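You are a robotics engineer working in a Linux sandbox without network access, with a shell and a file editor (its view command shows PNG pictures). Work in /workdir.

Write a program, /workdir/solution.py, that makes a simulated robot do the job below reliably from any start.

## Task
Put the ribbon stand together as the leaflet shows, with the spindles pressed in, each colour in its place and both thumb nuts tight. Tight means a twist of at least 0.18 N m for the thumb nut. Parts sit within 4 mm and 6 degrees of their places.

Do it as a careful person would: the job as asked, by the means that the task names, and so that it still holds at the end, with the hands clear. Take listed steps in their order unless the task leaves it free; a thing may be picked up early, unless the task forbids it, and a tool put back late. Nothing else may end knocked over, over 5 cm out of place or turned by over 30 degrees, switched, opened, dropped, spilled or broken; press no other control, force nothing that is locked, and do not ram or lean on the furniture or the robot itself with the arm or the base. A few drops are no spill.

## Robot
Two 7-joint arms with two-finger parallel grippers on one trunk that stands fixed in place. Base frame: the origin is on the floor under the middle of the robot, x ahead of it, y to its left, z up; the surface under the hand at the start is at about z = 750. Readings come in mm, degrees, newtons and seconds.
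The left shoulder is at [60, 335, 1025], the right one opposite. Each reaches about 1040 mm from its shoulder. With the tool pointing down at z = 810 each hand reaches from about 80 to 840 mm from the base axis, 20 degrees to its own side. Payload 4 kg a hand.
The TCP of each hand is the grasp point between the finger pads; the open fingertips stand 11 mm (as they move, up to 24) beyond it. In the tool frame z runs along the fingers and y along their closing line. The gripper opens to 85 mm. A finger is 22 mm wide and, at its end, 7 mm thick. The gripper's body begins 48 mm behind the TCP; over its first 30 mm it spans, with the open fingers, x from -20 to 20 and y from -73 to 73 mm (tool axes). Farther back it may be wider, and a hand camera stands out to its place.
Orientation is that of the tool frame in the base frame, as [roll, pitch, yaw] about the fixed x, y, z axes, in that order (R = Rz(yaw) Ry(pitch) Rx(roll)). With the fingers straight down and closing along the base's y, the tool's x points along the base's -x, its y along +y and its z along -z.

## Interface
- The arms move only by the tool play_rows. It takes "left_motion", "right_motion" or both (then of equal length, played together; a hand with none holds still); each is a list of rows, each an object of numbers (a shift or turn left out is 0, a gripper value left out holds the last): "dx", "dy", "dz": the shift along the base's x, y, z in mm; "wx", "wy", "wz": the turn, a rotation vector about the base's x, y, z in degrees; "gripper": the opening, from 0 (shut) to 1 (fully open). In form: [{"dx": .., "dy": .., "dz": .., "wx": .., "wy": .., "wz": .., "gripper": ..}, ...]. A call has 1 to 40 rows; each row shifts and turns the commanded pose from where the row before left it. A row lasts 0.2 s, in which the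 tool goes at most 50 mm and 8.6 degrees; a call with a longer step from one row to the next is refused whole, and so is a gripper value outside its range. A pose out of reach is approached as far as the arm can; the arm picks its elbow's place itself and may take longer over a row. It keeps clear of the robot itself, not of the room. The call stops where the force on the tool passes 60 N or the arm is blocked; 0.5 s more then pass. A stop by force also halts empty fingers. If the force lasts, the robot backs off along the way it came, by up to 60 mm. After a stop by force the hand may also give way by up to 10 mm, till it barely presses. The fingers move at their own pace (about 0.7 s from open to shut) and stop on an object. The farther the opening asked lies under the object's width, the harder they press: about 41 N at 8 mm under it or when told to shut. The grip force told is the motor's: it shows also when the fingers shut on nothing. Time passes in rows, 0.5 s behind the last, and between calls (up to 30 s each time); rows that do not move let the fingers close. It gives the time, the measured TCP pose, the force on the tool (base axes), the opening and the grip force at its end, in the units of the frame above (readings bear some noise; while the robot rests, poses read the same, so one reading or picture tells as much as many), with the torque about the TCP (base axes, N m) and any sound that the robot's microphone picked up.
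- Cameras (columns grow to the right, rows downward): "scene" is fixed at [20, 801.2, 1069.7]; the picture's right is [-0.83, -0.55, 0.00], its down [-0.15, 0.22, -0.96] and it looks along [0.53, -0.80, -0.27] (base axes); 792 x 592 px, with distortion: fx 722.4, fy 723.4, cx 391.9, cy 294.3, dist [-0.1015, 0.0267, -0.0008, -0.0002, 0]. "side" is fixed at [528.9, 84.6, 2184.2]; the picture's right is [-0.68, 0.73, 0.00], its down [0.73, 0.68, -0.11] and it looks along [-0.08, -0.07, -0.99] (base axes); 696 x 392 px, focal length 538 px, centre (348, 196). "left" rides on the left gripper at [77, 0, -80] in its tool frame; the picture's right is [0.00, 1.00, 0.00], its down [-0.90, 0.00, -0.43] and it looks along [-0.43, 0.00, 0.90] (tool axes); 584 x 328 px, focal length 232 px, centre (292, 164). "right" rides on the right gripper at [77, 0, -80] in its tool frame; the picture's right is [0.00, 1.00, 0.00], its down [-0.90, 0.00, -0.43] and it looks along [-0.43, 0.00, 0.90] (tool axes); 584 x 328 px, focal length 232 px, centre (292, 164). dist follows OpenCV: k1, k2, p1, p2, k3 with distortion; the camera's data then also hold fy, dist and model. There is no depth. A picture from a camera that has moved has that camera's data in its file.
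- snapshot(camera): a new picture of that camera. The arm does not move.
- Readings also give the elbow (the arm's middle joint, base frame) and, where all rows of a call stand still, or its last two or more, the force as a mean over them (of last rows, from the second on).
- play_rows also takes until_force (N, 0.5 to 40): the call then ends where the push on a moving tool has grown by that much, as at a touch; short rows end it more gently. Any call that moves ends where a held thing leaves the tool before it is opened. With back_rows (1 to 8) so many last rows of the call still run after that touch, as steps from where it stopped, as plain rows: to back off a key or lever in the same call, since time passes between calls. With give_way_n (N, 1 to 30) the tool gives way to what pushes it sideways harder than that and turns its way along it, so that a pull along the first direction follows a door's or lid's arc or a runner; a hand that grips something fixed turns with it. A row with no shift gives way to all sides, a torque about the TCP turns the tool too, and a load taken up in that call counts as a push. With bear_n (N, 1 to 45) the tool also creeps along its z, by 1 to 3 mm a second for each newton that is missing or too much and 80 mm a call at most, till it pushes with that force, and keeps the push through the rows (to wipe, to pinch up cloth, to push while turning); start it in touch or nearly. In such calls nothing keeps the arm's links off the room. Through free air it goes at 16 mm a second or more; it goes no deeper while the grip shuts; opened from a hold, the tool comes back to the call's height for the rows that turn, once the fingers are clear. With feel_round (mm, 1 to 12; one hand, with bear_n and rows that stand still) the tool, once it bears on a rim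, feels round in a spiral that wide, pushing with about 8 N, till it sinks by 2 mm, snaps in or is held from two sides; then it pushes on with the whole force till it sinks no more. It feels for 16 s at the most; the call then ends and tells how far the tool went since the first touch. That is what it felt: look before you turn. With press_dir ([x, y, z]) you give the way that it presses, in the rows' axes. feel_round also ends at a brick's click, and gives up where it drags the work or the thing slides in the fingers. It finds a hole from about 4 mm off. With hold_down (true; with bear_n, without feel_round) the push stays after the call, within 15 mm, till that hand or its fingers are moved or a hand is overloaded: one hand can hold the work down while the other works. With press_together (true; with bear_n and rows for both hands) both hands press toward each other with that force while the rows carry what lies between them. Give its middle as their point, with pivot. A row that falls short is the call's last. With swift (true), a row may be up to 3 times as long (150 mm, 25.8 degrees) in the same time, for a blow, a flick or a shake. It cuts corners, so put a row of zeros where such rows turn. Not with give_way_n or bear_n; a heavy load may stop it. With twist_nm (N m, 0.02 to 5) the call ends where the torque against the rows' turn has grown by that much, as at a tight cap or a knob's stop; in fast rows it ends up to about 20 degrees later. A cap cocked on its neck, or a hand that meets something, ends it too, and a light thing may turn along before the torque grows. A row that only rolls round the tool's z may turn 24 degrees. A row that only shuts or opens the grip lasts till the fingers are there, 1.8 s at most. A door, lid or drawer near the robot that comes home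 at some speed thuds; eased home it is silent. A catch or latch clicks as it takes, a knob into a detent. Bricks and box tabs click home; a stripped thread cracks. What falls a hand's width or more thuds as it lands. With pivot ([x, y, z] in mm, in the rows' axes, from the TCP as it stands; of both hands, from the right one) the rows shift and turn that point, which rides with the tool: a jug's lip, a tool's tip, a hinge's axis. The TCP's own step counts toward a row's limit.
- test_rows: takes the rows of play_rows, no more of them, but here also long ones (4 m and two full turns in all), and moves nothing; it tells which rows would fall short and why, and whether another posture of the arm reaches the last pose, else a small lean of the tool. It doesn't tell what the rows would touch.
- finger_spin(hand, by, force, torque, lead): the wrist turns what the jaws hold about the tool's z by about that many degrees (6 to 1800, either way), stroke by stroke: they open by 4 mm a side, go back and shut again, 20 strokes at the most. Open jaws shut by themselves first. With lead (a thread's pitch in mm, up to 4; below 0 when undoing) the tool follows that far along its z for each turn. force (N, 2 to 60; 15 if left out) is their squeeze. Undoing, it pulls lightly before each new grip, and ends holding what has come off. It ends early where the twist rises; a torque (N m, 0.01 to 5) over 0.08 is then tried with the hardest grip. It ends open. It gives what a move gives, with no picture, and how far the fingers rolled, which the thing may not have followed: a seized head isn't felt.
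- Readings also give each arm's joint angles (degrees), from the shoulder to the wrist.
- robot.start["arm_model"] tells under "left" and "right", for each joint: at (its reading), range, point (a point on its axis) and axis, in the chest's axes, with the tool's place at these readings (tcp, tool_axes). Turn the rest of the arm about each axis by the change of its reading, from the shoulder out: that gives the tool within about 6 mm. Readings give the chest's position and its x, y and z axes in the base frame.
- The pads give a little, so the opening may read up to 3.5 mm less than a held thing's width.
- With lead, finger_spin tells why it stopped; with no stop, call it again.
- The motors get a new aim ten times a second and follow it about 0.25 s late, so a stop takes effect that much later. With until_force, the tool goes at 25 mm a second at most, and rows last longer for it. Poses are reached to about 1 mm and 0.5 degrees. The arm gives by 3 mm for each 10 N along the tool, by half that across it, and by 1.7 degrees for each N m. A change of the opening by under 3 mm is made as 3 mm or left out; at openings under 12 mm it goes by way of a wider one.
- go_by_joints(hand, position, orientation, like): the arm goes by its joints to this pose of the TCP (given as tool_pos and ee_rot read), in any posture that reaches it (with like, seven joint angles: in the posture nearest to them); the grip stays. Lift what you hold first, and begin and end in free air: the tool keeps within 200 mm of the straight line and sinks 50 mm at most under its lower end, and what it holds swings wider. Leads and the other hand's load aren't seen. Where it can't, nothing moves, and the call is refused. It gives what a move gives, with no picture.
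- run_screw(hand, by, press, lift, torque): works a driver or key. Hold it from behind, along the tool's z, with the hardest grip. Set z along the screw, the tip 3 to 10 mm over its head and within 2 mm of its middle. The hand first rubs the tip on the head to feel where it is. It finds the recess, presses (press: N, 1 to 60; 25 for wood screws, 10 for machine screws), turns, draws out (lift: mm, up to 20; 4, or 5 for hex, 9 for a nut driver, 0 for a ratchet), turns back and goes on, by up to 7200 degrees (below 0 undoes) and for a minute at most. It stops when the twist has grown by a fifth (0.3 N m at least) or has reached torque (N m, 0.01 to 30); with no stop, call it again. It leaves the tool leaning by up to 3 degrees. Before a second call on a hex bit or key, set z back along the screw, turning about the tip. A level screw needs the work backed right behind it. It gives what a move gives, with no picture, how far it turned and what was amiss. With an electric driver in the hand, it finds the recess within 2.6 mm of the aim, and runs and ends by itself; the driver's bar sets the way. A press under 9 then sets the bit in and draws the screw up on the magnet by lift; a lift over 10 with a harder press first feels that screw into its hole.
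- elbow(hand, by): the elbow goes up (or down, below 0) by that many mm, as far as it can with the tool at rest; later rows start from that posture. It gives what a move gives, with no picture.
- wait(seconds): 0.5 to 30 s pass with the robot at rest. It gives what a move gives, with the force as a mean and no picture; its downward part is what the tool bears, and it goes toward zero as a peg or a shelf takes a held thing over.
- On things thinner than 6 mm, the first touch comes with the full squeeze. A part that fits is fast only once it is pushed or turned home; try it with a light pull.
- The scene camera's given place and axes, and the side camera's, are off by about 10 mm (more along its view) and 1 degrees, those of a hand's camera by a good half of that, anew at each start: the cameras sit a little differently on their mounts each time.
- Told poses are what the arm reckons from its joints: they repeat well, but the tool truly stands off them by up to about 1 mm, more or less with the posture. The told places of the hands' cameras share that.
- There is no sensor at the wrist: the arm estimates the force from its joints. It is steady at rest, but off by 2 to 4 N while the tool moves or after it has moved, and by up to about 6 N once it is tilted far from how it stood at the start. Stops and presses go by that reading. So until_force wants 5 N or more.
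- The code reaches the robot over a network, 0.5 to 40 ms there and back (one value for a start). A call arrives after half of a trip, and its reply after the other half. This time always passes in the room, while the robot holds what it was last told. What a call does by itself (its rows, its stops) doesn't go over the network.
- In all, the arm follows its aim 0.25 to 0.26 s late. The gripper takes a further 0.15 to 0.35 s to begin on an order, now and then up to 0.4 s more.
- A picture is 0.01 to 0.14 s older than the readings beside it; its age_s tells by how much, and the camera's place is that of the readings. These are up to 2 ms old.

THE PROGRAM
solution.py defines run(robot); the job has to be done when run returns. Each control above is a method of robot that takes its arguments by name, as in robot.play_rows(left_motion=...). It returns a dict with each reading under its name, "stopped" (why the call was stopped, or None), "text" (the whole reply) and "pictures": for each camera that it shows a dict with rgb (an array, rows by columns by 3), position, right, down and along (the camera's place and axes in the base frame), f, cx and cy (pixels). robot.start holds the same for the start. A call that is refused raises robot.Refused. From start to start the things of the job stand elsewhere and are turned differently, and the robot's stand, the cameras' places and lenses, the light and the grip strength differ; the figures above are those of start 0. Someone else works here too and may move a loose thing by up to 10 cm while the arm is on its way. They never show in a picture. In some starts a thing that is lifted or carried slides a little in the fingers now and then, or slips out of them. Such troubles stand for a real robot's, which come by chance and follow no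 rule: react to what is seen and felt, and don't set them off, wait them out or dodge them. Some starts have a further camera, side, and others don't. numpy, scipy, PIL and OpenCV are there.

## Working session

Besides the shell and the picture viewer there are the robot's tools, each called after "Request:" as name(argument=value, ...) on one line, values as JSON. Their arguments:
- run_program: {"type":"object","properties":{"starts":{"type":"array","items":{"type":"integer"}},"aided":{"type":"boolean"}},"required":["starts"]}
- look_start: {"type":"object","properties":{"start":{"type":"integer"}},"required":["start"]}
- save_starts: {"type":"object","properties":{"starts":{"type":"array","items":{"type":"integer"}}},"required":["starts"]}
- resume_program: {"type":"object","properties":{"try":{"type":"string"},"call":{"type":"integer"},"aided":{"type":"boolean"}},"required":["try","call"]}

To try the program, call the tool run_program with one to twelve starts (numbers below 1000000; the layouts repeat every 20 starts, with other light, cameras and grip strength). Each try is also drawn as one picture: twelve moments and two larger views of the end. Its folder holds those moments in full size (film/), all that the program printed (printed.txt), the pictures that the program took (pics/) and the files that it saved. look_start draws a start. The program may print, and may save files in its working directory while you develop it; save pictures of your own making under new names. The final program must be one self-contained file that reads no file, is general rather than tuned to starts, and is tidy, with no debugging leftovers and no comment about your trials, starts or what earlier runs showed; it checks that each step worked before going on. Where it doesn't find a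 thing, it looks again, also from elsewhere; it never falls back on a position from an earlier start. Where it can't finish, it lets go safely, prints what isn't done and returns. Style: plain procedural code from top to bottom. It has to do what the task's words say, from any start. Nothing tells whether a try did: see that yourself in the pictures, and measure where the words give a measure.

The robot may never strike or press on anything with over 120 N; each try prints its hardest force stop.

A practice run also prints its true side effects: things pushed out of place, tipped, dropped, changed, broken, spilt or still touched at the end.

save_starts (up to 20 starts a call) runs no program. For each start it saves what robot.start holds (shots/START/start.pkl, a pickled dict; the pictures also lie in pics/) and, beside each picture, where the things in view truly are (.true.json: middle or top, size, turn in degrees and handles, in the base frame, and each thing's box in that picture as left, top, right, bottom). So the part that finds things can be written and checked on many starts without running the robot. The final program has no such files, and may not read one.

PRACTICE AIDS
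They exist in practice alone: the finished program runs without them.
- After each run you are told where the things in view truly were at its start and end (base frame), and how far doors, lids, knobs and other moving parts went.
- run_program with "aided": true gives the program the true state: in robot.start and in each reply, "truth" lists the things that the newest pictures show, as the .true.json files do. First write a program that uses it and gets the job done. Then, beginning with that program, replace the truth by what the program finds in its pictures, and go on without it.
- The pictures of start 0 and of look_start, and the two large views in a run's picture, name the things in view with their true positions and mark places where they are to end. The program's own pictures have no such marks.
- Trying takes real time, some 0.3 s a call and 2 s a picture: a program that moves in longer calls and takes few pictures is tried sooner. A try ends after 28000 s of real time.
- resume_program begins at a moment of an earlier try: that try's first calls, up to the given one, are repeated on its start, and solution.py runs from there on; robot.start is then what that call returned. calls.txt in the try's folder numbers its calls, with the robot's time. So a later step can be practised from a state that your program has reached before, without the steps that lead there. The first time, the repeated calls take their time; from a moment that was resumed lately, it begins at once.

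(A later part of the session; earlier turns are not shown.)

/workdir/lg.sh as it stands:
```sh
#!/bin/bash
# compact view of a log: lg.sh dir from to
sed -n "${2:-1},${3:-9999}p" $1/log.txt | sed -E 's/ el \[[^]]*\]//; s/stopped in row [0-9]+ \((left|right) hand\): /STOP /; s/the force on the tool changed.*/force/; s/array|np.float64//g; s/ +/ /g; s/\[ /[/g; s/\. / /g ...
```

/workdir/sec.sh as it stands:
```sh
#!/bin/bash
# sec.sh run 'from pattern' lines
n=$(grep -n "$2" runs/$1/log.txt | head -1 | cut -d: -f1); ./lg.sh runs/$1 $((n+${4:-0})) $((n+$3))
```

```bash
cd /workdir; W=260 ./sec.sh 020_start133 'PLACE nut 1' 130 | cut -c1-230 | head -150
```

```text
 586.7 PLACE nut 1 placed False
 588.0 move r [757 -52.1 944 39.7 34 0 ] err [-0.2 0.3 -0.1 0.1 -0.2 -0.2] F [1.1, 1.1, -2.6] o 85.1 
 588.0 look 82 r look_round
 588.0 stand True [685.1 36.9 750 ] -101.76 q0.55 n628 
 588.0 SEATED nut 1 True placed q0.84 n39 
 590.3 move r [807.1 -16.8 946.3 68.6 34 0 ] err [0 0.2 -0.1 0.1 0.2 0.2] F [1.7, 1.6, -0.8] o 41.9 
 590.3 look 83 r reach_for
 590.3 stand True [685.6 37.3 750 ] -101.92 q0.60 n781 
 591.6 move r [807.4 -16.8 925.3 68.6 34 0 ] err [-0.2 -0.6 0 0.1 0.2 0.2] F [1.1, 0.2, -2.0] o 41.9 
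 592.9 move r [807.4 -16.8 911.3 68.6 34 0 ] err [-0.2 0.9 -0.4 -0.1 0 -0.1] F [1.7, 0.1, -0.6] o 41.9 8 
 593.7 move r [806.2 -16.3 911.3 61.1 34 0 ] err [-0.2 -0 0.2 -0 -0.1 0.1] F [0.3, 2.0, -0.9] o 41.9 
 594.7 move r [805.1 -15.6 911.3 53.6 34 0 ] err [-0 0.4 -0.4 0 -0.1 0 ] F [0.8, 1.1, -1.4] o 41.9 
 595.4 move r [804.1 -14.7 911.3 46.1 34 0 ] err [-0 -1 0.7 -0.2 0.1 0.1] F [0.7, 0.6, -0.7] o 41.9 
 596.9 move r [803.2 -13.8 911.3 38.6 34 0 ] err [0.5 -0.6 0.5 0.1 0.1 -0.1] F [2.3, 0.3, -0.5] o 41.9 
 598.4 move r [802.5 -12.7 911.3 31.1 34 0 ] err [0.2 -0.6 0.4 0.2 0 -0.1] F [1.2, 1.0, -2.2] o 41.9 
 599.1 move r [801.9 -11.6 911.3 23.6 34 0 ] err [0.5 -0 1 0 0 0.2] F [2.2, 1.6, -1.6] o 41.9 
 599.9 move r [801.5 -10.3 911.3 16.1 34 0 ] err [-0.8 0.3 -0 0.1 -0.3 -0.1] F [1.1, 0.9, -1.8] o 41.9 
 600.6 move r [801.2 -9.1 911.3 8.6 34 0 ] err [0.4 -0.1 0.7 -0.2 -0.2 -0 ] F [1.0, 1.1, -1.4] o 41.9 
 601.5 move r [801.1 -7.8 911.3 1.1 34 0 ] err [0 -0.3 -0 -0.1 -0.2 0.2] F [1.1, 0.6, -1.1] o 41.9 
 602.2 move r [801.1 -6.5 911.3 -6.4 34 0 ] err [-0.3 -0.3 -0.5 -0.2 0 0 ] F [1.1, -1.1, -1.9] o 41.9 
 602.9 move r [801.4 -5.2 911.3 -13.9 34 0 ] err [0.2 -0.7 -1 -0.2 0 0 ] F [0.7, 0.8, -1.0] o 41.9 
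 604.5 move r [801.8 -4 911.3 -21.4 34 0 ] err [0.3 -0.3 -0.2 0.1 -0.1 0 ] F [1.1, -0.3, -1.2] o 41.9 
 604.5 TWISTS [0.14, -0.04, 0.06, 0.16, -0.03, 0.05, -0.06, 0.04, 0.12, 0.07, -0.05, 0.13] 0.049 41.9
 608.1 move r [807.4 -16.8 911.3 68.6 34 0 ] err [0.3 0 -0.3 0 -0.2 0 ] F [1.2, 2.9, -1.7] o 41.9 
 609.4 fingers r 0 -> 25.6 Tz 0.01 
 612.4 move r [801.8 -4 911.3 -21.4 34 0 ] err [0.7 -2 -0.1 -0.3 0.1 -0.2] F [2.9, -4.3, -1.1] o 25.6 
 613.5 fingers r 36 -> 36.4 Tz 0.1 
 616.6 move r [807.4 -16.8 911.1 68.6 34 0 ] err [-0.4 -0.2 -0.4 -0.1 -0.1 -0.1] F [1.0, 1.7, -0.2] o 36.4 
 617.7 fingers r 0 -> 25.2 Tz 0.1 
 620.6 move r [801.8 -4 911.1 -21.4 34 0 ] err [0.7 -2 -0.5 -0.3 0.1 -0.2] F [1.4, -4.4, -3.0] o 25.2 
 621.7 fingers r 36 -> 36.4 Tz 0.21 
 624.8 move r [807.4 -16.8 910.8 68.6 34 0 ] err [0.3 0 -0 -0.2 0.1 -0.1] F [1.9, 1.0, -0.3] o 36.4 
 626.7 fingers r 0 -> 25.2 Tz 0.17 
 629.6 move r [801.8 -4 910.8 -21.4 34 0 ] err [1.2 -2.6 0.3 -0.2 -0.1 -0.2] F [1.9, -4.8, -1.2] o 25.2 
 630.7 fingers r 36 -> 36.4 Tz 0.12 
 634.0 move r [807.4 -16.8 910.6 68.6 34 0 ] err [0.6 -0.8 1.1 0 0 0.2] F [1.8, 1.0, -0.6] o 36.4 
 635.1 fingers r 0 -> 25.2 Tz 0.22 
 638.0 move r [801.8 -4 910.6 -21.4 34 0 ] err [0.8 -2.5 0.5 -0.1 0 -0.1] F [2.0, -4.9, -0.6] o 25.2 
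 638.9 fingers r 36 -> 36.4 Tz -0.06 
 642.8 move r [807.4 -16.8 910.3 68.6 34 0 ] err [-0.2 0.7 -0 -0 0.2 -0.1] F [0.6, 0.5, -1.5] o 36.4 
 643.9 fingers r 0 -> 25.2 Tz -0.07 
 646.8 move r [801.8 -4 910.3 -21.4 34 0 ] err [1.4 -3 0.2 -0.2 0.2 -0.1] F [3.7, -3.1, -2.5] o 25.2 
 647.9 fingers r 36 -> 36.4 Tz 0.26 
 651.2 move r [807.4 -16.8 910.1 68.6 34 0 ] err [-0.3 -0.2 -0.1 0.2 -0.2 0 ] F [1.2, 1.0, -1.0] o 36.4 
 652.3 fingers r 0 -> 25.2 Tz -0.11 
 655.2 move r [801.8 -4 910.1 -21.4 34 0 ] err [1.1 -3 -0.2 -0.5 0.1 -0.1] F [2.0, -3.3, -1.7] o 25.2 
 656.3 fingers r 36 -> 36.4 Tz 0.06 
 659.5 move r [807.4 -16.8 909.8 68.6 34 0 ] err [-0.4 -0.1 0.9 -0.2 -0.1 0.2] F [0.4, 1.4, -0.7] o 36.4 
 660.6 fingers r 0 -> 25.2 Tz 0.01 
 663.6 move r [801.8 -4 909.8 -21.4 34 0 ] err [1.2 -2.9 0.4 -0.2 -0.1 -0.1] F [-0.5, -4.9, -0.7] o 25.2 
 664.9 fingers r 36 -> 36.4 Tz 0.16 
 668.2 move r [807.4 -16.8 909.6 68.6 34 0 ] err [0.1 0.5 0.7 0.1 0 -0.3] F [1.5, 2.2, -2.6] o 36.4 
 669.3 fingers r 0 -> 25.2 Tz -0.01 
 672.2 move r [801.8 -4 909.6 -21.4 34 0 ] err [1.5 -3.5 0.2 -0.4 0.3 -0.1] F [1.6, -3.9, -0.1] o 25.2 
 673.3 fingers r 36 -> 36.4 Tz 0.15 
 676.7 move r [807.4 -16.8 909.3 68.6 34 0 ] err [-1.3 3.3 -0.2 0.3 -0.2 0 ] F [2.3, 1.9, -0.8] o 36.4 
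 677.8 fingers r 0 -> 25.9 Tz 0.2 
 680.7 move r [801.8 -4 909.3 -21.4 34 0 ] err [2.8 -4.7 -0.7 0 0.2 0 ] F [5.2, -5.6, 0.3] o 25.9 
 682.2 fingers r 36 -> 36.0 Tz 0.13 
 685.5 move r [807.4 -16.8 909.1 68.6 34 0 ] err [-3.4 7.2 1.4 0.2 -0.3 -0.1] F [2.5, -0.2, 0.0] o 36.4 
 686.6 fingers r 0 -> 25.2 Tz 0.11 
 689.5 move r [801.8 -4 909.1 -21.4 34 0 ] err [3.8 -6.6 1 -0.2 0.2 0.2] F [7.2, -4.6, 1.1] o 25.2 
 691.0 fingers r 36 -> 36.4 Tz 0.31 
 694.9 move r [807.4 -16.8 908.8 68.6 34 0 ] err [-3.7 4.5 -3 0.1 -0.1 0.1] F [0.5, 1.9, -0.8] o 36.4 
 696.2 fingers r 0 -> 25.2 Tz -0.17 
 699.2 move r [801.8 -4 908.8 -21.4 34 0 ] err [3.4 -7.6 -2.3 -0.4 -0.1 -0.2] F [4.8, -6.8, -2.8] o 25.2 
 701.5 fingers r 36 -> 36.4 Tz -0.05 
 704.6 move r [807.4 -16.8 908.6 68.6 34 0 ] err [-3.3 8.7 4.2 0.4 0.1 0.2] F [2.7, 0.0, -0.4] o 36.4 
 705.7 fingers r 0 -> 25.2 Tz -0.03 
 708.6 move r [801.8 -4 908.6 -21.4 34 0 ] err [5.1 -8 4.1 -0.4 0.7 -0.1] F [9.1, -7.2, 3.8] o 25.2 
 710.2 fingers r 36 -> 36.4 Tz 0.22 
 713.3 move r [807.4 -16.8 908.3 68.6 34 0 ] err [-4.9 7.2 -4.2 0.4 -0.9 -0.2] F [2.8, -0.5, -1.0] o 36.4 
 714.4 fingers r 0 -> 24.8 Tz 0.02 
 717.3 move r [801.8 -4 908.3 -21.4 34 0 ] err [2.7 -5.6 -3.7 -0.1 0.1 -0.2] F [5.6, -6.3, -3.1] o 24.8 
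 718.9 fingers r 36 -> 36.0 Tz 0.31 
 722.1 move r [807.4 -16.8 908.1 68.6 34 0 ] err [-3.6 6 3.4 0.3 0.1 0.1] F [2.2, 0.1, -0.5] o 36.0 
 723.2 fingers r 0 -> 25.6 Tz 0.02 
 726.1 move r [801.8 -4 908.1 -21.4 34 0 ] err [2 -5 1.7 -0.5 0.1 0.4] F [-0.3, -3.4, 0.4] o 25.6 
 727.3 fingers r 36 -> 36.4 Tz 0.19 
 730.4 move r [807.4 -16.8 907.8 68.6 34 0 ] err [-1.6 5.1 -1.2 0.3 -0.5 -0 ] F [1.3, 0.2, -1.7] o 36.4 
 731.5 fingers r 0 -> 25.6 Tz 0.16 
 734.4 move r [801.8 -4 907.8 -21.4 34 0 ] err [1.5 -5.7 -3 -0.3 0 -0.2] F [-0.2, -5.2, -2.2] o 25.6 
 735.9 fingers r 36 -> 36.4 Tz 0.09 
 739.2 move r [807.4 -16.8 907.6 68.6 34 0 ] err [-1.1 5.3 2 0.1 0.3 -0.2] F [2.5, 0.7, -0.9] o 36.4 
 740.3 fingers r 0 -> 25.2 Tz 0.03 
 743.2 move r [801.8 -4 907.6 -21.4 34 0 ] err [2.3 -5.8 1.9 -0.2 0.2 -0.1] F [1.5, -5.0, 0.4] o 25.2 
 744.8 fingers r 36 -> 36.4 Tz 0.25 
 747.9 move r [807.4 -16.8 907.3 68.6 34 0 ] err [-3 5.8 -1.1 0.5 -0.2 0.3] F [1.4, 1.0, -1.5] o 36.4 
 749.0 fingers r 0 -> 25.6 Tz 0.1 
 751.9 move r [801.8 -4 907.3 -21.4 34 0 ] err [2 -6.7 -2.4 -0.5 -0.1 -0.1] F [0.4, -5.6, -2.2] o 25.6 
 753.5 fingers r 36 -> 36.0 Tz 0.1 
 756.7 move r [807.4 -16.8 907.1 68.6 34 0 ] err [-2 6.4 1 0.6 0.3 0.2] F [1.5, 1.4, -1.4] o 36.0 
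 758.0 fingers r 0 -> 25.2 Tz 0.17 
 761.1 move r [801.8 -4 907.1 -21.4 34 0 ] err [3.6 -6.8 2.1 -0.4 0.1 -0.2] F [4.8, -5.1, -0.1] o 25.2 
 762.7 fingers r 36 -> 36.0 Tz 0.1 
 765.8 move r [807.4 -16.8 906.8 68.6 34 0 ] err [-3.3 7.2 -0.2 0.3 -0.4 -0.1] F [0.1, 1.4, -0.5] o 36.0 
 766.9 fingers r 0 -> 25.6 Tz 0.05 
 769.8 move r [801.8 -4 906.8 -21.4 34 0 ] err [2.9 -8.2 -1.7 -0.7 0.2 -0.2] F [4.0, -6.1, 0.0] o 25.6 
 771.4 fingers r 36 -> 36.4 Tz 0.02 
 774.6 move r [807.4 -16.8 906.6 68.6 34 0 ] err [-3.3 7.9 -0.7 0.6 -0.1 0.2] F [0.7, 2.2, -1.5] o 36.4 
 776.0 fingers r 0 -> 25.6 Tz 0.08 
 776.9 move r [806.2 -16.3 906.6 61.1 34 0 ] err [-0.4 5.9 0.8 0.3 0.3 0 ] F [4.1, 7.7, -2.5] o 25.6 
 777.6 move r [805.1 -15.6 906.6 53.6 34 0 ] err [0.3 0.1 0.8 0.1 0.4 0.2] F [4.7, 7.4, -1.3] o 25.6 
 778.3 move r [804.1 -14.7 906.6 46.1 34 0 ] err [1.4 -1 0.8 0 0.3 0.2] F [6.2, 7.4, -1.8] o 25.6 
 779.0 move r [803.2 -13.8 906.6 38.6 34 0 ] err [2.3 -2.3 0.7 -0.2 0.4 0.2] F [7.0, 5.8, -1.3] o 25.6 
 779.8 move r [802.5 -12.7 906.6 31.1 34 0 ] err [3 -3.7 0.6 -0.2 0 0.1] F [7.5, 3.5, -2.1] o 25.6 
 780.5 move r [801.9 -11.6 906.6 23.6 34 0 ] err [3.2 -5.3 0.5 -0.1 0 -0.2] F [11.6, -0.5, -1.5] o 25.6 
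 781.2 move r [801.5 -10.3 906.6 16.1 34 0 ] err [2.6 -6.4 0.6 -0.5 0.4 -0.4] F [12.6, -3.9, -1.1] o 25.6 
 781.9 move r [801.2 -9.1 906.6 8.6 34 0 ] err [-2.2 3.3 0.7 0.2 -0.1 0.2] F [10.4, -3.6, -0.4] o 25.6 
 782.6 move r [801.1 -7.8 906.6 1.1 34 0 ] err [-2.2 2 0.6 0.2 -0.2 0.2] F [10.5, -5.9, -1.5] o 25.6 
 783.3 move r [801.1 -6.5 906.6 -6.4 34 0 ] err [-2.2 0.6 0.6 0.2 -0.1 0.3] F [9.0, -6.4, -0.4] o 25.6 
 784.0 move r [801.4 -5.2 906.6 -13.9 34 0 ] err [-2.6 -0.8 0.6 0.1 -0.2 0.3] F [7.0, -9.7, 0.8] o 25.6 
 784.8 move r [801.8 -4 906.6 -21.4 34 0 ] err [-2.9 0.3 0.7 0.1 -0.2 0.1] F [4.4, -6.8, 0.9] o 25.6 
 784.8 TWISTS [0.17, 0.16, 0.18, 0.19, -0.08, 0.15, 0.22, 0.1, 0.06, -0.05, 0.21, -0.03] 0.107 25.6
 786.1 fingers r 36 -> 36.4 Tz -0.07 
 789.4 move r [807.4 -16.8 906.3 68.6 34 0 ] err [-8.2 9.8 -2.1 0.7 -1 0.8] F [0.7, 0.5, 0.7] o 36.4 
 790.5 fingers r 0 -> 25.2 Tz 0.16 
 791.4 move r [806.2 -16.3 906.3 61.1 34 0 ] err [-7.6 8.6 -1.1 0.6 0 0.8] F [-7.4, 5.6, -2.8] o 25.2 
 792.3 move r [805.1 -15.6 906.3 53.6 34 0 ] err [-0.1 0.7 -1 0.1 0.1 0.7] F [-8.2, 7.7, -2.5] o 25.2 
 793.0 move r [804.1 -14.7 906.3 46.1 34 0 ] err [1 -0.4 -1 0 0.1 0.2] F [-5.4, 7.2, -2.5] o 24.8 
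 793.8 move r [803.2 -13.8 906.3 38.6 34 0 ] err [1.7 -0.9 -1 -0.1 -0.2 0.2] F [-6.7, 7.0, -1.4] o 24.8 
 794.5 move r [802.5 -12.7 906.3 31.1 34 0 ] err [2.2 -1.4 -1.2 -0.1 -0.3 0.2] F [-5.1, 5.8, -3.5] o 24.8 
 795.3 move r [801.9 -11.6 906.3 23.6 34 0 ] err [2.6 -2.1 -1.2 -0.3 -0.3 0.2] F [-4.3, 4.0, -3.2] o 24.8 
 796.1 move r [801.5 -10.3 906.3 16.1 34 0 ] err [2.9 -3.1 -1 -0.4 -0.5 0.1] F [-6.0, 4.0, -3.9] o 24.8 
 796.8 move r [801.2 -9.1 906.3 8.6 34 0 ] err [3.1 -3.8 -1 -0.5 -0.6 -0.1] F [-3.3, 2.8, -3.3] o 24.8 
 797.5 move r [801.1 -7.8 906.3 1.1 34 0 ] err [3 -4.5 -1 0 0 -0.3] F [-1.8, -1.1, -4.0] o 24.8 
 798.4 move r [801.1 -6.5 906.3 -6.4 34 0 ] err [3 -4.8 -1.3 -0.5 0.5 -0.5] F [3.8, -2.9, -7.3] o 24.8 
 799.1 move r [801.4 -5.2 906.3 -13.9 34 0 ] err [1.3 1 -1.1 0.3 0.2 -0.2] F [5.1, -2.1, -7.1] o 24.8 
 799.9 move r [801.8 -4 906.3 -21.4 34 0 ] err [0.9 0.2 -1 0.2 0.3 -0.2] F [7.3, -3.0, -10.2] o 24.8 
 799.9 TWISTS [0.18, -0.07, -0.04, 0.1, 0.17, 0.18, 0.07, 0.02, 0.1, -0.15, 0.09, 0.32] 0.081 24.8
 801.4 fingers r 36 -> 36.0 Tz 0.22 
```

View /workdir/runs/020_start133/film.png

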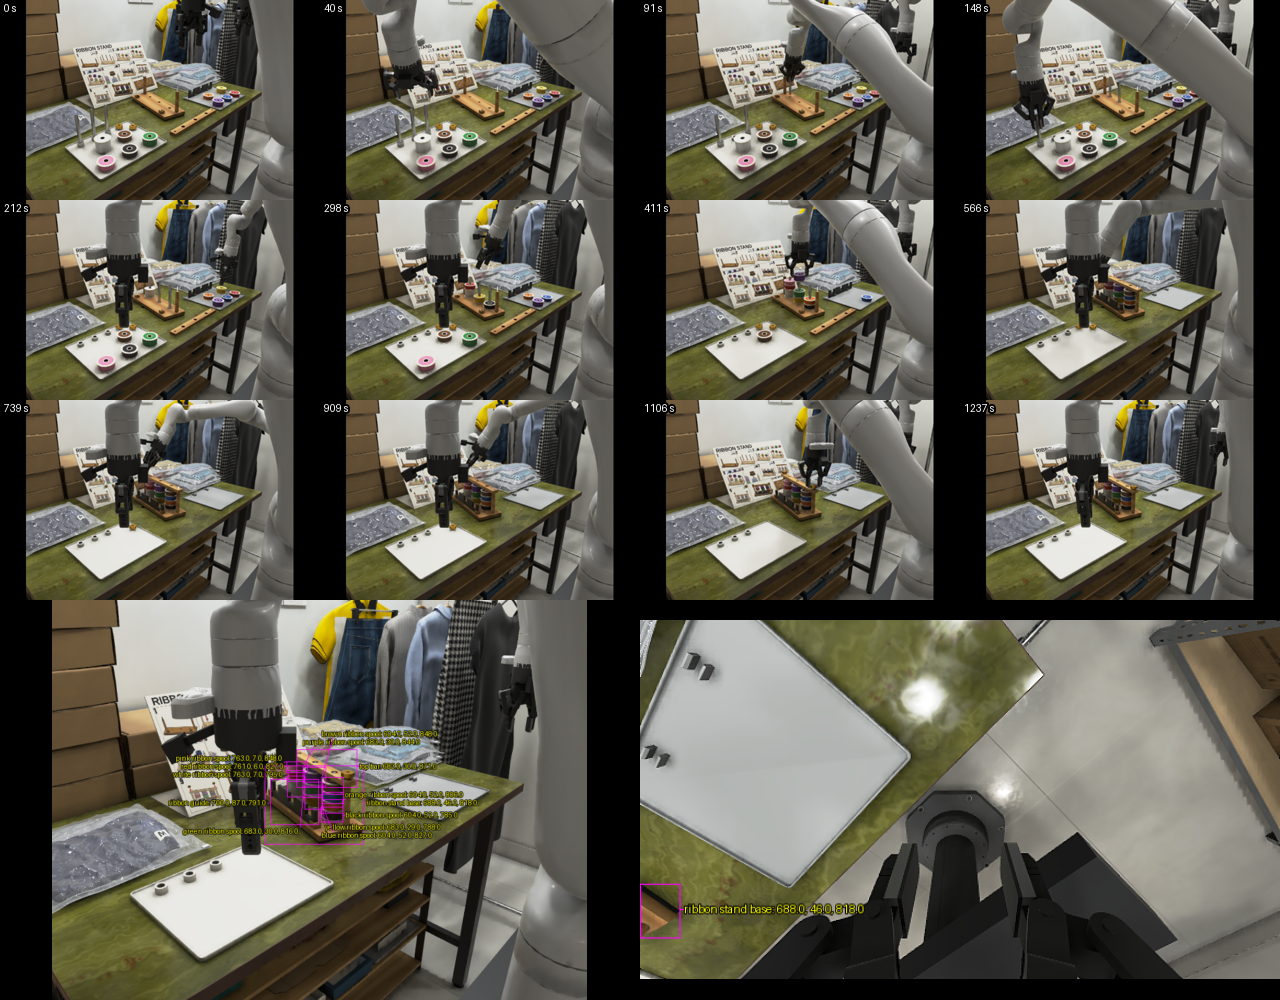

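```bash
cd /workdir; W=260 ./sec.sh 020_start131 'PLACE nut 1' 400 | grep -vE "fingers r 36|fingers l 36" | cut -c1-150 | awk 'NR>20 && NR<75'
```

```text
 616.0 move l [806.6 10 909.9 -56.6 33.8 0 ] err [0.3 0.4 0.8 -0 -0.4 0.1] F [-0.5, 0.7, 1.4] o 42.0 
 616.8 move l [807.7 10.6 909.9 -63.9 33.9 0 ] err [-0.1 -0.8 0.1 -0.1 -0.2 -0.2] F [0.8, -2.1, 0.2] o 42.0 
 616.8 TWISTS [0.11, 0.06, 0.21, 0.01, 0.25, 0.16, -0.15, 0.18, -0.04, 0.15, 0.21] 0.105 42.0
 619.6 move l [802.7 -0.9 910 16.1 33.4 0 ] err [-0.3 0.1 -0 0 -0.3 -0.2] F [2.2, 0.6, 1.0] o 42.0 
 621.6 fingers l 0 -> 25.7 Tz 0.15 
 624.4 move l [807.7 10.6 909.9 -63.9 33.9 0 ] err [-0.6 -0.5 0.4 0 0 -0 ] F [-2.0, -3.0, 0.3] o 25.7 
 628.4 move l [802.7 -0.9 909.8 16.1 33.4 0 ] err [-0.3 -0.2 0.3 -0 -0.4 0.1] F [2.9, 0.7, 1.7] o 36.0 
 629.6 fingers l 0 -> 25.2 Tz 0.12 
 632.3 move l [807.7 10.6 909.7 -63.9 33.9 0 ] err [-0.6 -0.4 -0.1 -0.2 -0.2 -0.2] F [-1.8, 0.4, 2.1] o 25.2 
 637.1 move l [802.7 -0.9 909.6 16.1 33.4 0 ] err [0.3 -0.1 0.3 -0 0.1 0.1] F [1.2, -0.3, 1.5] o 36.4 
 639.0 fingers l 0 -> 26.0 Tz 0.14 
 641.7 move l [807.7 10.6 909.5 -63.9 33.9 0 ] err [-0 -1.9 0.6 -0.4 0.2 0.2] F [0.5, -0.7, 1.9] o 26.0 
 645.7 move l [802.7 -0.9 909.4 16.1 33.4 0 ] err [0.5 0.4 0.5 -0 0.1 -0.1] F [1.6, 0.9, 2.0] o 36.0 
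 646.8 fingers l 0 -> 25.7 Tz 0.17 
 649.6 move l [807.7 10.6 909.3 -63.9 33.9 0 ] err [-0.9 -0.3 -0.5 -0.1 -0.1 0.1] F [0.1, -0.9, 1.6] o 25.2 
 654.5 move l [802.7 -0.9 909.1 16.1 33.4 0 ] err [-0.3 -0.4 0.2 -0 0 0.3] F [1.9, 0.2, 1.9] o 36.4 
 656.4 fingers l 0 -> 25.7 Tz 0.15 
 659.2 move l [807.7 10.6 909 -63.9 33.9 0 ] err [-0.4 -0.9 0.6 -0.1 -0.1 -0 ] F [-0.6, -0.3, 2.6] o 25.7 
 663.4 move l [802.7 -0.9 908.9 16.1 33.4 0 ] err [0.3 0 -0.3 -0.2 -0.1 -0.3] F [0.7, 0.7, 1.1] o 36.0 
 664.5 fingers l 0 -> 26.0 Tz -0.03 
 667.2 move l [807.7 10.6 908.8 -63.9 33.9 0 ] err [-0.6 -0.5 -0.6 0.1 0 0 ] F [-1.7, -0.8, 0.6] o 26.0 
 671.3 move l [802.7 -0.9 908.7 16.1 33.4 0 ] err [-0.5 -0.7 -0.3 0.1 0 -0 ] F [1.7, -0.8, 1.5] o 36.0 
 672.4 fingers l 0 -> 25.2 Tz 0.05 
 675.2 move l [807.7 10.6 908.6 -63.9 33.9 0 ] err [-0.6 -0.5 -0.3 -0 -0.1 0.1] F [0.2, -2.2, 0.0] o 25.2 
 679.2 move l [802.7 -0.9 908.5 16.1 33.4 0 ] err [0.7 -0.2 0.6 0.2 -0.1 0.2] F [2.5, -0.4, 3.0] o 36.4 
 680.6 fingers l 0 -> 25.7 Tz 0.13 
 684.0 move l [807.7 10.6 908.4 -63.9 33.9 0 ] err [-0.3 -0.8 0 -0.1 -0.1 -0.1] F [-2.5, -3.6, 1.2] o 25.7 
 688.6 move l [802.7 -0.9 908.2 16.1 33.4 0 ] err [-0.2 0.5 0.2 0.1 -0.2 -0.2] F [1.5, -1.3, 0.2] o 36.0 
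 690.0 fingers l 0 -> 26.0 Tz 0.29 
 693.4 move l [807.7 10.6 908.2 -63.9 33.9 0 ] err [-0.6 -0 -0.2 -0.2 0.3 0.1] F [-1.7, -2.9, 0.5] o 26.0 
 697.6 move l [802.7 -0.9 908 16.1 33.4 0 ] err [0.3 0.8 0.3 0.2 0.2 -0.1] F [2.1, 0.7, 1.3] o 36.0 
 699.3 fingers l 0 -> 25.7 Tz 0.1 
 702.1 move l [807.7 10.6 907.9 -63.9 33.9 0 ] err [-0.1 -1.2 0.4 -0.6 0 0.2] F [1.6, -3.2, 1.2] o 25.2 
 706.2 move l [802.7 -1 907.8 16.1 33.4 0 ] err [0.4 0.2 -0.9 -0.2 -0.1 0.3] F [2.9, -0.9, 2.1] o 36.4 
 707.4 fingers l 0 -> 25.7 Tz 0.27 
 710.1 move l [807.7 10.6 907.7 -63.9 33.9 0 ] err [-0.4 -0.7 0.4 -0.1 0.1 0 ] F [-0.3, -1.4, 0.3] o 25.7 
 714.3 move l [802.7 -1 907.6 16.1 33.4 0 ] err [-0.4 0.6 0.4 -0.1 0 -0.2] F [1.4, 1.2, 1.7] o 36.0 
 715.4 fingers l 0 -> 26.0 Tz 0.08 
 718.1 move l [807.7 10.6 907.5 -63.9 33.9 0 ] err [-0.7 -0.2 0.5 0 0 -0 ] F [-0.3, -0.5, 0.7] o 26.0 
 722.7 move l [802.7 -1 907.4 16.1 33.4 0 ] err [0 -0 -0.7 0 -0.1 0.3] F [2.2, -1.2, 0.3] o 36.0 
 724.0 fingers l 0 -> 25.2 Tz 0.13 
 726.9 move l [807.7 10.6 907.3 -63.9 33.9 0 ] err [-0.4 -0.6 0.1 -0 0 -0.1] F [-2.9, -1.7, 0.8] o 25.2 
 731.0 move l [802.7 -1 907.1 16.1 33.4 0 ] err [0.6 -0.3 -0.1 -0 0.1 -0.1] F [2.4, 0.9, 0.3] o 36.4 
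 732.4 fingers l 0 -> 25.7 Tz 0.21 
 735.3 move l [807.7 10.6 907 -63.9 33.9 0 ] err [-0.2 -0.9 0.2 -0.1 -0.1 -0.2] F [-1.6, -1.9, -0.1] o 25.7 
 739.5 move l [802.7 -1 906.9 16.1 33.4 0 ] err [-0.1 -0.3 0.3 0 0 -0 ] F [3.2, -1.1, 3.3] o 36.0 
 741.4 fingers l 0 -> 26.0 Tz 0.23 
 744.8 move l [807.7 10.6 906.8 -63.9 33.9 0 ] err [-0.3 -1.2 0.6 0 -0.2 -0 ] F [0.9, -2.1, -0.5] o 26.0 
 749.0 move l [802.7 -1 906.7 16.1 33.4 0 ] err [0.1 -0.3 0.7 -0.3 -0.2 -0.2] F [2.0, -0.4, 1.8] o 36.0 
 751.1 fingers l 0 -> 25.2 Tz 0.24 
 754.6 move l [807.7 10.6 906.6 -63.9 33.9 0 ] err [-0.3 -1.1 -0 -0.1 -0.1 0.2] F [1.0, -3.1, 1.9] o 25.2 
 759.4 move l [802.7 -1 906.5 16.1 33.4 0 ] err [0 -0 0.7 0.3 -0.3 0.1] F [2.3, 0.1, 1.2] o 36.4 
 760.5 fingers l 0 -> 25.7 Tz 0.43 
 763.3 move l [807.7 10.6 906.4 -63.9 33.9 0 ] err [-0.5 -0.3 0.4 -0.1 0.1 -0.1] F [1.4, -1.4, 3.7] o 25.7 
```

```bash
cd /workdir; W=260 ./sec.sh 020_start136 'PLACE nut 2' 400 | grep -vE "fingers r 36|fingers l 36" | cut -c1-150 | awk 'NR>18 && NR<90'; grep -l TWISTS runs/0*/log.txt
```

```text
 805.4 move r [677.7 -37 911.6 40.9 20 0 ] err [0.7 -0.6 0.2 0.3 -0.1 0 ] F [1.2, -0.7, -1.3] o 41.5 
 806.3 move r [677.3 -36.4 911.6 33.4 20 0 ] err [0.4 -0.1 -0.2 0.5 0 0.1] F [0.5, -0.5, -0.4] o 41.5 
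 807.0 move r [676.9 -35.7 911.6 25.9 20 0 ] err [0.8 -0.1 0.6 0.2 0.1 0.1] F [1.6, -1.0, -1.0] o 41.5 
 807.7 move r [676.6 -35 911.6 18.4 20 0 ] err [0 -0.9 -0.1 0.2 0.1 0.1] F [0.8, -1.4, 1.1] o 41.5 
 808.4 move r [676.4 -34.2 911.6 10.9 20 0 ] err [0.5 0.4 0.3 0.4 0.1 -0.1] F [0.2, -1.0, 0.5] o 41.5 
 809.1 move r [676.3 -33.4 911.6 3.4 20 0 ] err [0.3 -0.3 0.3 0 0.1 0.1] F [1.3, -0.7, 0.1] o 41.5 
 810.0 move r [676.3 -32.6 911.6 -4.1 20 0 ] err [0.3 0.4 0.1 -0 0.1 0.2] F [1.1, -1.0, -0.5] o 41.5 
 810.7 move r [676.4 -31.9 911.6 -11.6 20 0 ] err [0 -0 -0.4 0.1 0.1 0.3] F [1.7, -0.1, -1.0] o 41.5 
 811.5 move r [676.6 -31.1 911.6 -19.1 20 0 ] err [0.6 0.6 0 0.1 0 -0.1] F [0.7, -1.6, -0.9] o 41.5 
 812.2 move r [676.9 -30.4 911.6 -26.6 20 0 ] err [0.3 0.3 0.1 -0 0 0 ] F [-0.5, -2.6, -0.2] o 41.5 
 813.0 move r [677.3 -29.7 911.6 -34.1 20 0 ] err [0.3 0.3 -0.1 -0.1 0.1 0.1] F [0.5, -1.0, 0.9] o 41.5 
 813.8 move r [677.8 -29 911.6 -41.6 20 0 ] err [0.4 -0.7 -0.5 -0.2 -0.1 -0.2] F [2.4, -1.5, 1.4] o 41.5 
 814.5 move r [678.4 -28.5 911.6 -49.1 20 0 ] err [0 0.7 -0.3 0.3 0 0 ] F [1.8, -1.5, 1.5] o 41.5 
 814.5 TWISTS [0.03, 0.0, -0.14, -0.05, 0.14, -0.33, -0.08, 0.0, -0.11, 0.04, -0.07, -0.17, -0.03, -0.03, -0.09, -0.09, 0.05, -0.21, -0.05, -0.15] -0.
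 819.0 move r [683.5 -39 911.6 100.9 20 0 ] err [-0.1 0.1 0.2 0.1 -0.1 -0.2] F [1.5, -0.9, 0.9] o 41.5 
 820.3 fingers r 0 -> 25.2 Tz -0.15 
 824.8 move r [678.4 -28.5 911.6 -49.1 20 0 ] err [0.1 0.9 0.2 -0.1 0.1 -0.1] F [3.9, 2.8, 0.4] o 25.2 
 831.1 move r [683.5 -39 911.2 100.9 20 0 ] err [0 -0.8 0.3 0.2 0 0.2] F [2.4, -1.1, -0.6] o 36.5 
 832.4 fingers r 0 -> 25.2 Tz 0.04 
 836.9 move r [678.4 -28.5 911.2 -49.1 20 0 ] err [-0.3 1.7 0.1 0.1 -0.1 0.1] F [0.1, 1.5, -0.2] o 25.2 
 842.9 move r [683.5 -39 910.8 100.9 20 0 ] err [0.6 0.2 -0.6 0.1 -0.1 -0.1] F [1.5, -0.6, 0.0] o 36.5 
 844.2 fingers r 0 -> 25.2 Tz -0.02 
 848.7 move r [678.4 -28.5 910.8 -49.1 20 0 ] err [0.1 0.9 -0.8 0.1 -0.1 -0.1] F [0.3, 1.6, 0.0] o 25.2 
 854.7 move r [683.5 -39 910.3 100.9 20 0 ] err [0.2 -0.6 -0 0.1 0.2 0.1] F [1.5, 0.1, -0.5] o 36.5 
 855.8 fingers r 0 -> 25.2 Tz -0.11 
 860.4 move r [678.4 -28.5 910.3 -49.1 20 0 ] err [-0.5 1.2 -0.2 -0 0 -0 ] F [1.2, 1.9, 1.3] o 25.2 
 866.3 move r [683.5 -39 909.9 100.9 20 0 ] err [0.1 -0.3 -0.5 -0.1 0 0.2] F [1.4, -1.1, 1.3] o 36.0 
 867.7 fingers r 0 -> 25.2 Tz -0.15 
 872.2 move r [678.4 -28.5 909.9 -49.1 20 0 ] err [-0.1 1.2 0.8 -0.1 0.2 -0.2] F [2.5, 0.3, 1.3] o 25.2 
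 878.0 move r [683.5 -39 909.5 100.9 20 0 ] err [-0.5 -0.2 0.5 -0.2 0 -0.2] F [0.6, -0.4, -0.7] o 36.5 
 879.3 fingers r 0 -> 25.2 Tz -0.19 
 883.8 move r [678.4 -28.5 909.5 -49.1 20 0 ] err [0 0.7 0.1 0.1 -0.1 -0.2] F [1.1, -0.6, 0.6] o 25.2 
 889.7 move r [683.5 -39 909.1 100.9 20 0 ] err [0.3 -0.2 -0.4 0.2 0.1 -0.3] F [1.1, 0.7, 0.2] o 36.5 
 891.0 fingers r 0 -> 25.2 Tz 0.05 
 895.5 move r [678.4 -28.5 909.1 -49.1 20 0 ] err [0 0.9 0 -0 0 -0.1] F [0.9, -0.6, 2.0] o 25.2 
 901.3 move r [683.5 -39 908.7 100.9 20 0 ] err [0.2 -0.1 0.6 0.1 -0.2 -0.1] F [1.4, -0.8, 0.1] o 36.5 
 902.5 fingers r 0 -> 25.2 Tz -0.17 
 907.0 move r [678.4 -28.5 908.7 -49.1 20 0 ] err [-0.3 0.9 -0.3 -0.1 0.1 -0.1] F [0.1, -1.1, -1.4] o 25.2 
 912.9 move r [683.5 -39 908.3 100.9 20 0 ] err [1 0.1 0.6 0.1 0 -0.2] F [1.3, 0.0, -0.1] o 36.5 
 914.4 fingers r 0 -> 25.2 Tz -0.06 
 918.9 move r [678.4 -28.5 908.3 -49.1 20 0 ] err [-0.5 0.9 -0.6 -0.1 0.1 0.2] F [1.7, 0.4, 0.3] o 25.2 
 924.8 move r [683.5 -39 907.8 100.9 20 0 ] err [0.1 0 -0.3 0.1 0.3 0.1] F [1.6, 0.3, 0.3] o 36.5 
 926.1 fingers r 0 -> 25.2 Tz -0.13 
 930.6 move r [678.4 -28.5 907.8 -49.1 20 0 ] err [-0.5 0.5 -0.7 -0 0 0 ] F [1.8, -1.4, 1.3] o 25.2 
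 936.4 move r [683.5 -39 907.4 100.9 20 0 ] err [0.2 0.4 -0 0.1 0.1 0.1] F [1.7, -0.5, 0.6] o 36.5 
 937.8 fingers r 0 -> 25.2 Tz -0.22 
 942.3 move r [678.4 -28.5 907.4 -49.1 20 0 ] err [-0.7 0.3 -0.1 -0.1 -0.1 0.3] F [1.3, 0.4, 2.0] o 25.2 
 947.9 move r [683.5 -39 907 100.9 20 0 ] err [-0.8 0 0.8 -0.1 -0.2 -0.2] F [2.0, -0.1, 1.4] o 36.5 
 949.0 fingers r 0 -> 25.2 Tz 0.0 
 953.5 move r [678.4 -28.5 907 -49.1 20 0 ] err [-1 0.5 -0.8 -0.2 -0.2 0.2] F [0.2, -0.1, 0.5] o 25.2 
 959.6 move r [683.5 -39 906.6 100.9 20 0 ] err [-0.7 0.1 -0.1 -0.2 0 0.1] F [1.8, 0.6, -0.4] o 36.5 
 960.9 fingers r 0 -> 25.2 Tz -0.12 
 961.6 move r [682.7 -39.1 906.6 93.4 20 0 ] err [-0.5 0 -0.1 -0.1 0 0.1] F [2.0, -1.3, 0.2] o 25.2 
 962.4 move r [681.9 -39.1 906.6 85.9 20 0 ] err [-0.2 0.1 0.1 -0.1 0 0.1] F [1.8, -0.3, 0.5] o 25.2 
 963.1 move r [681.1 -39 906.6 78.4 20 0 ] err [-0.7 0.1 0 -0.2 0.1 0.1] F [0.9, -0.3, -0.7] o 25.2 
 963.8 move r [680.3 -38.8 906.6 70.9 20 0 ] err [-0.5 0.3 0 0 0.1 0.1] F [-0.8, -1.4, -0.1] o 25.2 
 964.5 move r [679.6 -38.5 906.6 63.4 20 0 ] err [-0.5 0.1 -0.1 0.1 0.1 0.1] F [-0.8, -1.6, 1.1] o 25.2 
 965.2 move r [678.9 -38.1 906.6 55.9 20 0 ] err [-0.4 0 -0.1 0.1 0.1 0.1] F [-1.3, -1.6, 0.8] o 25.2 
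 965.9 move r [678.3 -37.6 906.6 48.4 20 0 ] err [-0.5 0.1 -0.3 -0.1 0 0.1] F [-1.8, -3.1, -0.2] o 25.2 
 966.6 move r [677.7 -37 906.6 40.9 20 0 ] err [-0.4 0.1 -0.2 -0.2 0 0.1] F [-1.0, -2.2, -0.6] o 25.2 
 967.4 move r [677.3 -36.4 906.6 33.4 20 0 ] err [-0.6 0.3 -0.4 -0.1 0 0.1] F [0.3, -1.3, 1.6] o 25.2 
 968.1 move r [676.9 -35.7 906.6 25.9 20 0 ] err [-0.7 0.2 -0.2 0 0 0.1] F [-0.2, -2.0, 0.6] o 25.2 
 968.8 move r [676.6 -35 906.6 18.4 20 0 ] err [-0.6 0.2 -0.5 -0.1 0 0.1] F [-1.1, -1.1, 1.0] o 25.2 
 969.5 move r [676.4 -34.2 906.6 10.9 20 0 ] err [-0.5 0.1 -0.3 -0.1 -0.1 0.1] F [-3.4, -0.5, -0.7] o 25.2 
 970.2 move r [676.3 -33.4 906.6 3.4 20 0 ] err [-0.7 0.2 -0.2 -0.1 -0.1 0.1] F [-2.5, -1.9, 0.5] o 25.2 
 970.9 move r [676.3 -32.6 906.6 -4.1 20 0 ] err [-0.3 0.1 -0.5 -0.2 -0.2 0.1] F [-3.2, -1.8, 1.3] o 25.2 
 971.6 move r [676.4 -31.9 906.6 -11.6 20 0 ] err [-0.6 0.3 -0.3 -0.1 -0.1 0.2] F [-2.5, -1.6, 0.8] o 25.2 
 972.4 move r [676.6 -31.1 906.6 -19.1 20 0 ] err [-0.4 0.4 -0.3 -0.2 -0.2 0.2] F [0.9, -1.5, -0.2] o 25.2 
 973.1 move r [676.9 -30.4 906.6 -26.6 20 0 ] err [-0.4 0.4 -0.5 0 -0.2 0.1] F [-1.0, -3.0, 0.5] o 25.2 
 973.8 move r [677.3 -29.7 906.6 -34.1 20 0 ] err [-0.5 0.1 -0.3 0 -0.3 0.1] F [0.5, -0.5, 0.3] o 25.2 
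 974.5 move r [677.8 -29 906.6 -41.6 20 0 ] err [-0.5 0.1 -0.4 0.1 -0.2 0.1] F [0.6, -0.8, 2.1] o 25.2 
runs/015_start71/log.txt
runs/015_start72/log.txt
runs/017_start111/log.txt
runs/017_start113/log.txt
runs/020_start131/log.txt
runs/020_start133/log.txt
runs/020_start136/log.txt
```

```bash
cd /workdir; for r in 015_start71 015_start72 017_start111 017_start113; do echo == $r; grep -E "FAST" runs/$r/log.txt | cut -c1-60 | tr '\n' ';'; echo; grep TWISTS runs/$r/log.txt | sed -E 's/.*\] //' | tr '\n' ';'; echo; done; cat exp_long.py; echo ------; cat exp_mishap.py; grep -h "nut" runs/020_start133/log.txt | grep PLAN | cut -c1-250
```

```text
== 015_start71

0.031 42.4;0.137 25.9;0.115 25.3;0.169 25.3;0.128 25.3;0.055 41.9;0.2 25.3;0.288 25.9;
== 015_start72

0.018 42.2;0.079 25.5;0.038 25.5;0.027 25.5;0.012 25.2;0.026 25.5;0.062 24.8;0.208 25.2;
== 017_start111

0.035 42.0;0.096 25.3;0.095 25.5;0.052 26.0;0.09 25.3;0.055 25.5;0.259 25.5;0.289 25.5;0.302 25.5;0.268 25.5;0.36 25.5;
== 017_start113

0.059 42.0;0.083 25.2;0.023 24.8;0.089 25.2;0.114 25.2;0.077 25.2;0.052 25.2;0.12 25.2;0.091 25.2;0.072 25.2;0.072 25.2;0.125 25.2;0.322 25.6;0.383 25.6;

# ---- experiment: guide and bar with induced errors
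_ERR = [None]
_seat_pose = seat_pose
def seat_pose(thing, near):
    pose = _seat_pose(thing, near)
    if _ERR[0] is not None:
        dx, dy, dyaw = _ERR[0]
        d = things['stand']['axes'] @ [dx, 0, 0] + dy * toward_hand(thing, pose + np.r_[things['stand']['axes'][:, 1], 0, 0, 0])[:3]
        pose = pose + np.r_[d, dyaw, 0, 0]
    return pose
_wrap('insert', after=lambda r, *a: (_ERR.__setitem__(0, None), _log('INSERT', r)))
def _run(robot):
    parts = list_parts(); take_readings(robot)
    if not survey(): print('survey failed'); return
    out = []
    for name, errs in (('guide', [(0, 0, 0), (0, 3.5, 0), (0, -3.5, 0), (3.5, 0, 0), (0, -8, 0)]), ('bar', [(0, 0, 0), (0, 0, .7), (2.2, 0, 0), (0, 2.2, 0)])):
        for e in errs:
            t = things[name]; _ERR[0] = e; t0 = state['reading']['clock']; n0 = len(_L)
            _log('TRIAL', name, e)
            if t['state'] == 'placed': t['state'] = 'loose'
            ok = fit_part(t)
            out.append(f"{name}{e}:{ok}/{sum('INSERT' in l for l in _L[n0:])}/{_truth(t)[9:]}")
            if not ok: break
    let_go()
    print(' | '.join(out))
------

# ---- experiment: let things fall or sit lower in the fingers, and go on as usual
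_place = place
_todo = {}
def place(thing, plan):
    what = _todo.pop(thing['name'], None)
    hand, rng = plan['hand'], _todo['rng']
    if what == 'slide':
        s = rng.uniform(4, 22)
        set_down(thing, *thing['origin'])
        plan = dict(plan, offset=s, take=raised(plan['take'], s))
        take(thing, plan)
        if thing['state'] != 'held': return
        plan['offset'] = 0
        thing['grip'] = thing['grip'][0] + s * tool_axes(state['aim'][hand])[2], thing['grip'][1]
        _log('SLIDE', thing['name'], s)
    elif what:
        a = state['aim'][hand]
        goal = raised(pose_at(seated(thing), plan['leave']), CLEAR - TABLE - thing['seat'][2])
        if what == 'carry':
            top = np.r_[a[:2], goal[2], a[3:]]
            move(hand, [top, top + (goal - top) * rng.uniform(.1, .95)])
        else:
            travel(hand, goal)
            move(hand, [raised(goal, -rng.uniform(0, 1) * (CLEAR - TABLE - ENTRIES[thing['kind']] - 12))], step=20)
        thing['state'] = 'lost'
        set_fingers(hand, GRIPS[thing['kind']][0] + 8)
        _log('DROP', thing['name'], what, thing['at'])
        move(hand, [at_least(state['aim'][hand], CLEAR + 30)], step=20)
        return
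    _place(thing, plan)
def _run(robot):
    parts = list_parts(); take_readings(robot)
    rng = _todo['rng'] = np.random.default_rng(int(abs(robot.start['left_tool_pos'][0]) * 1000))
    _todo.update(zip(['spindle 1', 'spindle 2', 'spindle 3'], rng.permutation(['carry', 'carry', rng.choice(['slide', 'down'])])))
    _todo['white'] = 'carry'
    survey()
    for part in parts[:4]:
        if not fit_part(part): break
        part['fast'] = part['fast'] or make_fast(part) or make_fast(part)
    let_go()
    print([(p['name'], p['state'], bool(p['fast'])) for p in parts[:4]])
  556.4 PLAN nut 1 {'hand': 'right', 'offset': 0, 'lean': 34, 'room': 16, 'take': array([628. , 283.8, 782.3,  39.4,  34. ,   0. ]), 'rise': np.float64(0.0), 'cost': np.float64(5.700221738556827), 'goal': None, 'leave': array([803.1, -13.5, 911.3,  3
  987.4 PLAN nut 2 {'hand': 'left', 'offset': 0, 'lean': 0, 'room': 16, 'take': array([595.8, 255. , 783.1, -24.5,   0. ,   0. ]), 'rise': np.float64(0.0), 'cost': np.float64(0.0465731379411514), 'goal': None, 'leave': array([552.7,  47. , 912.1, -22
```

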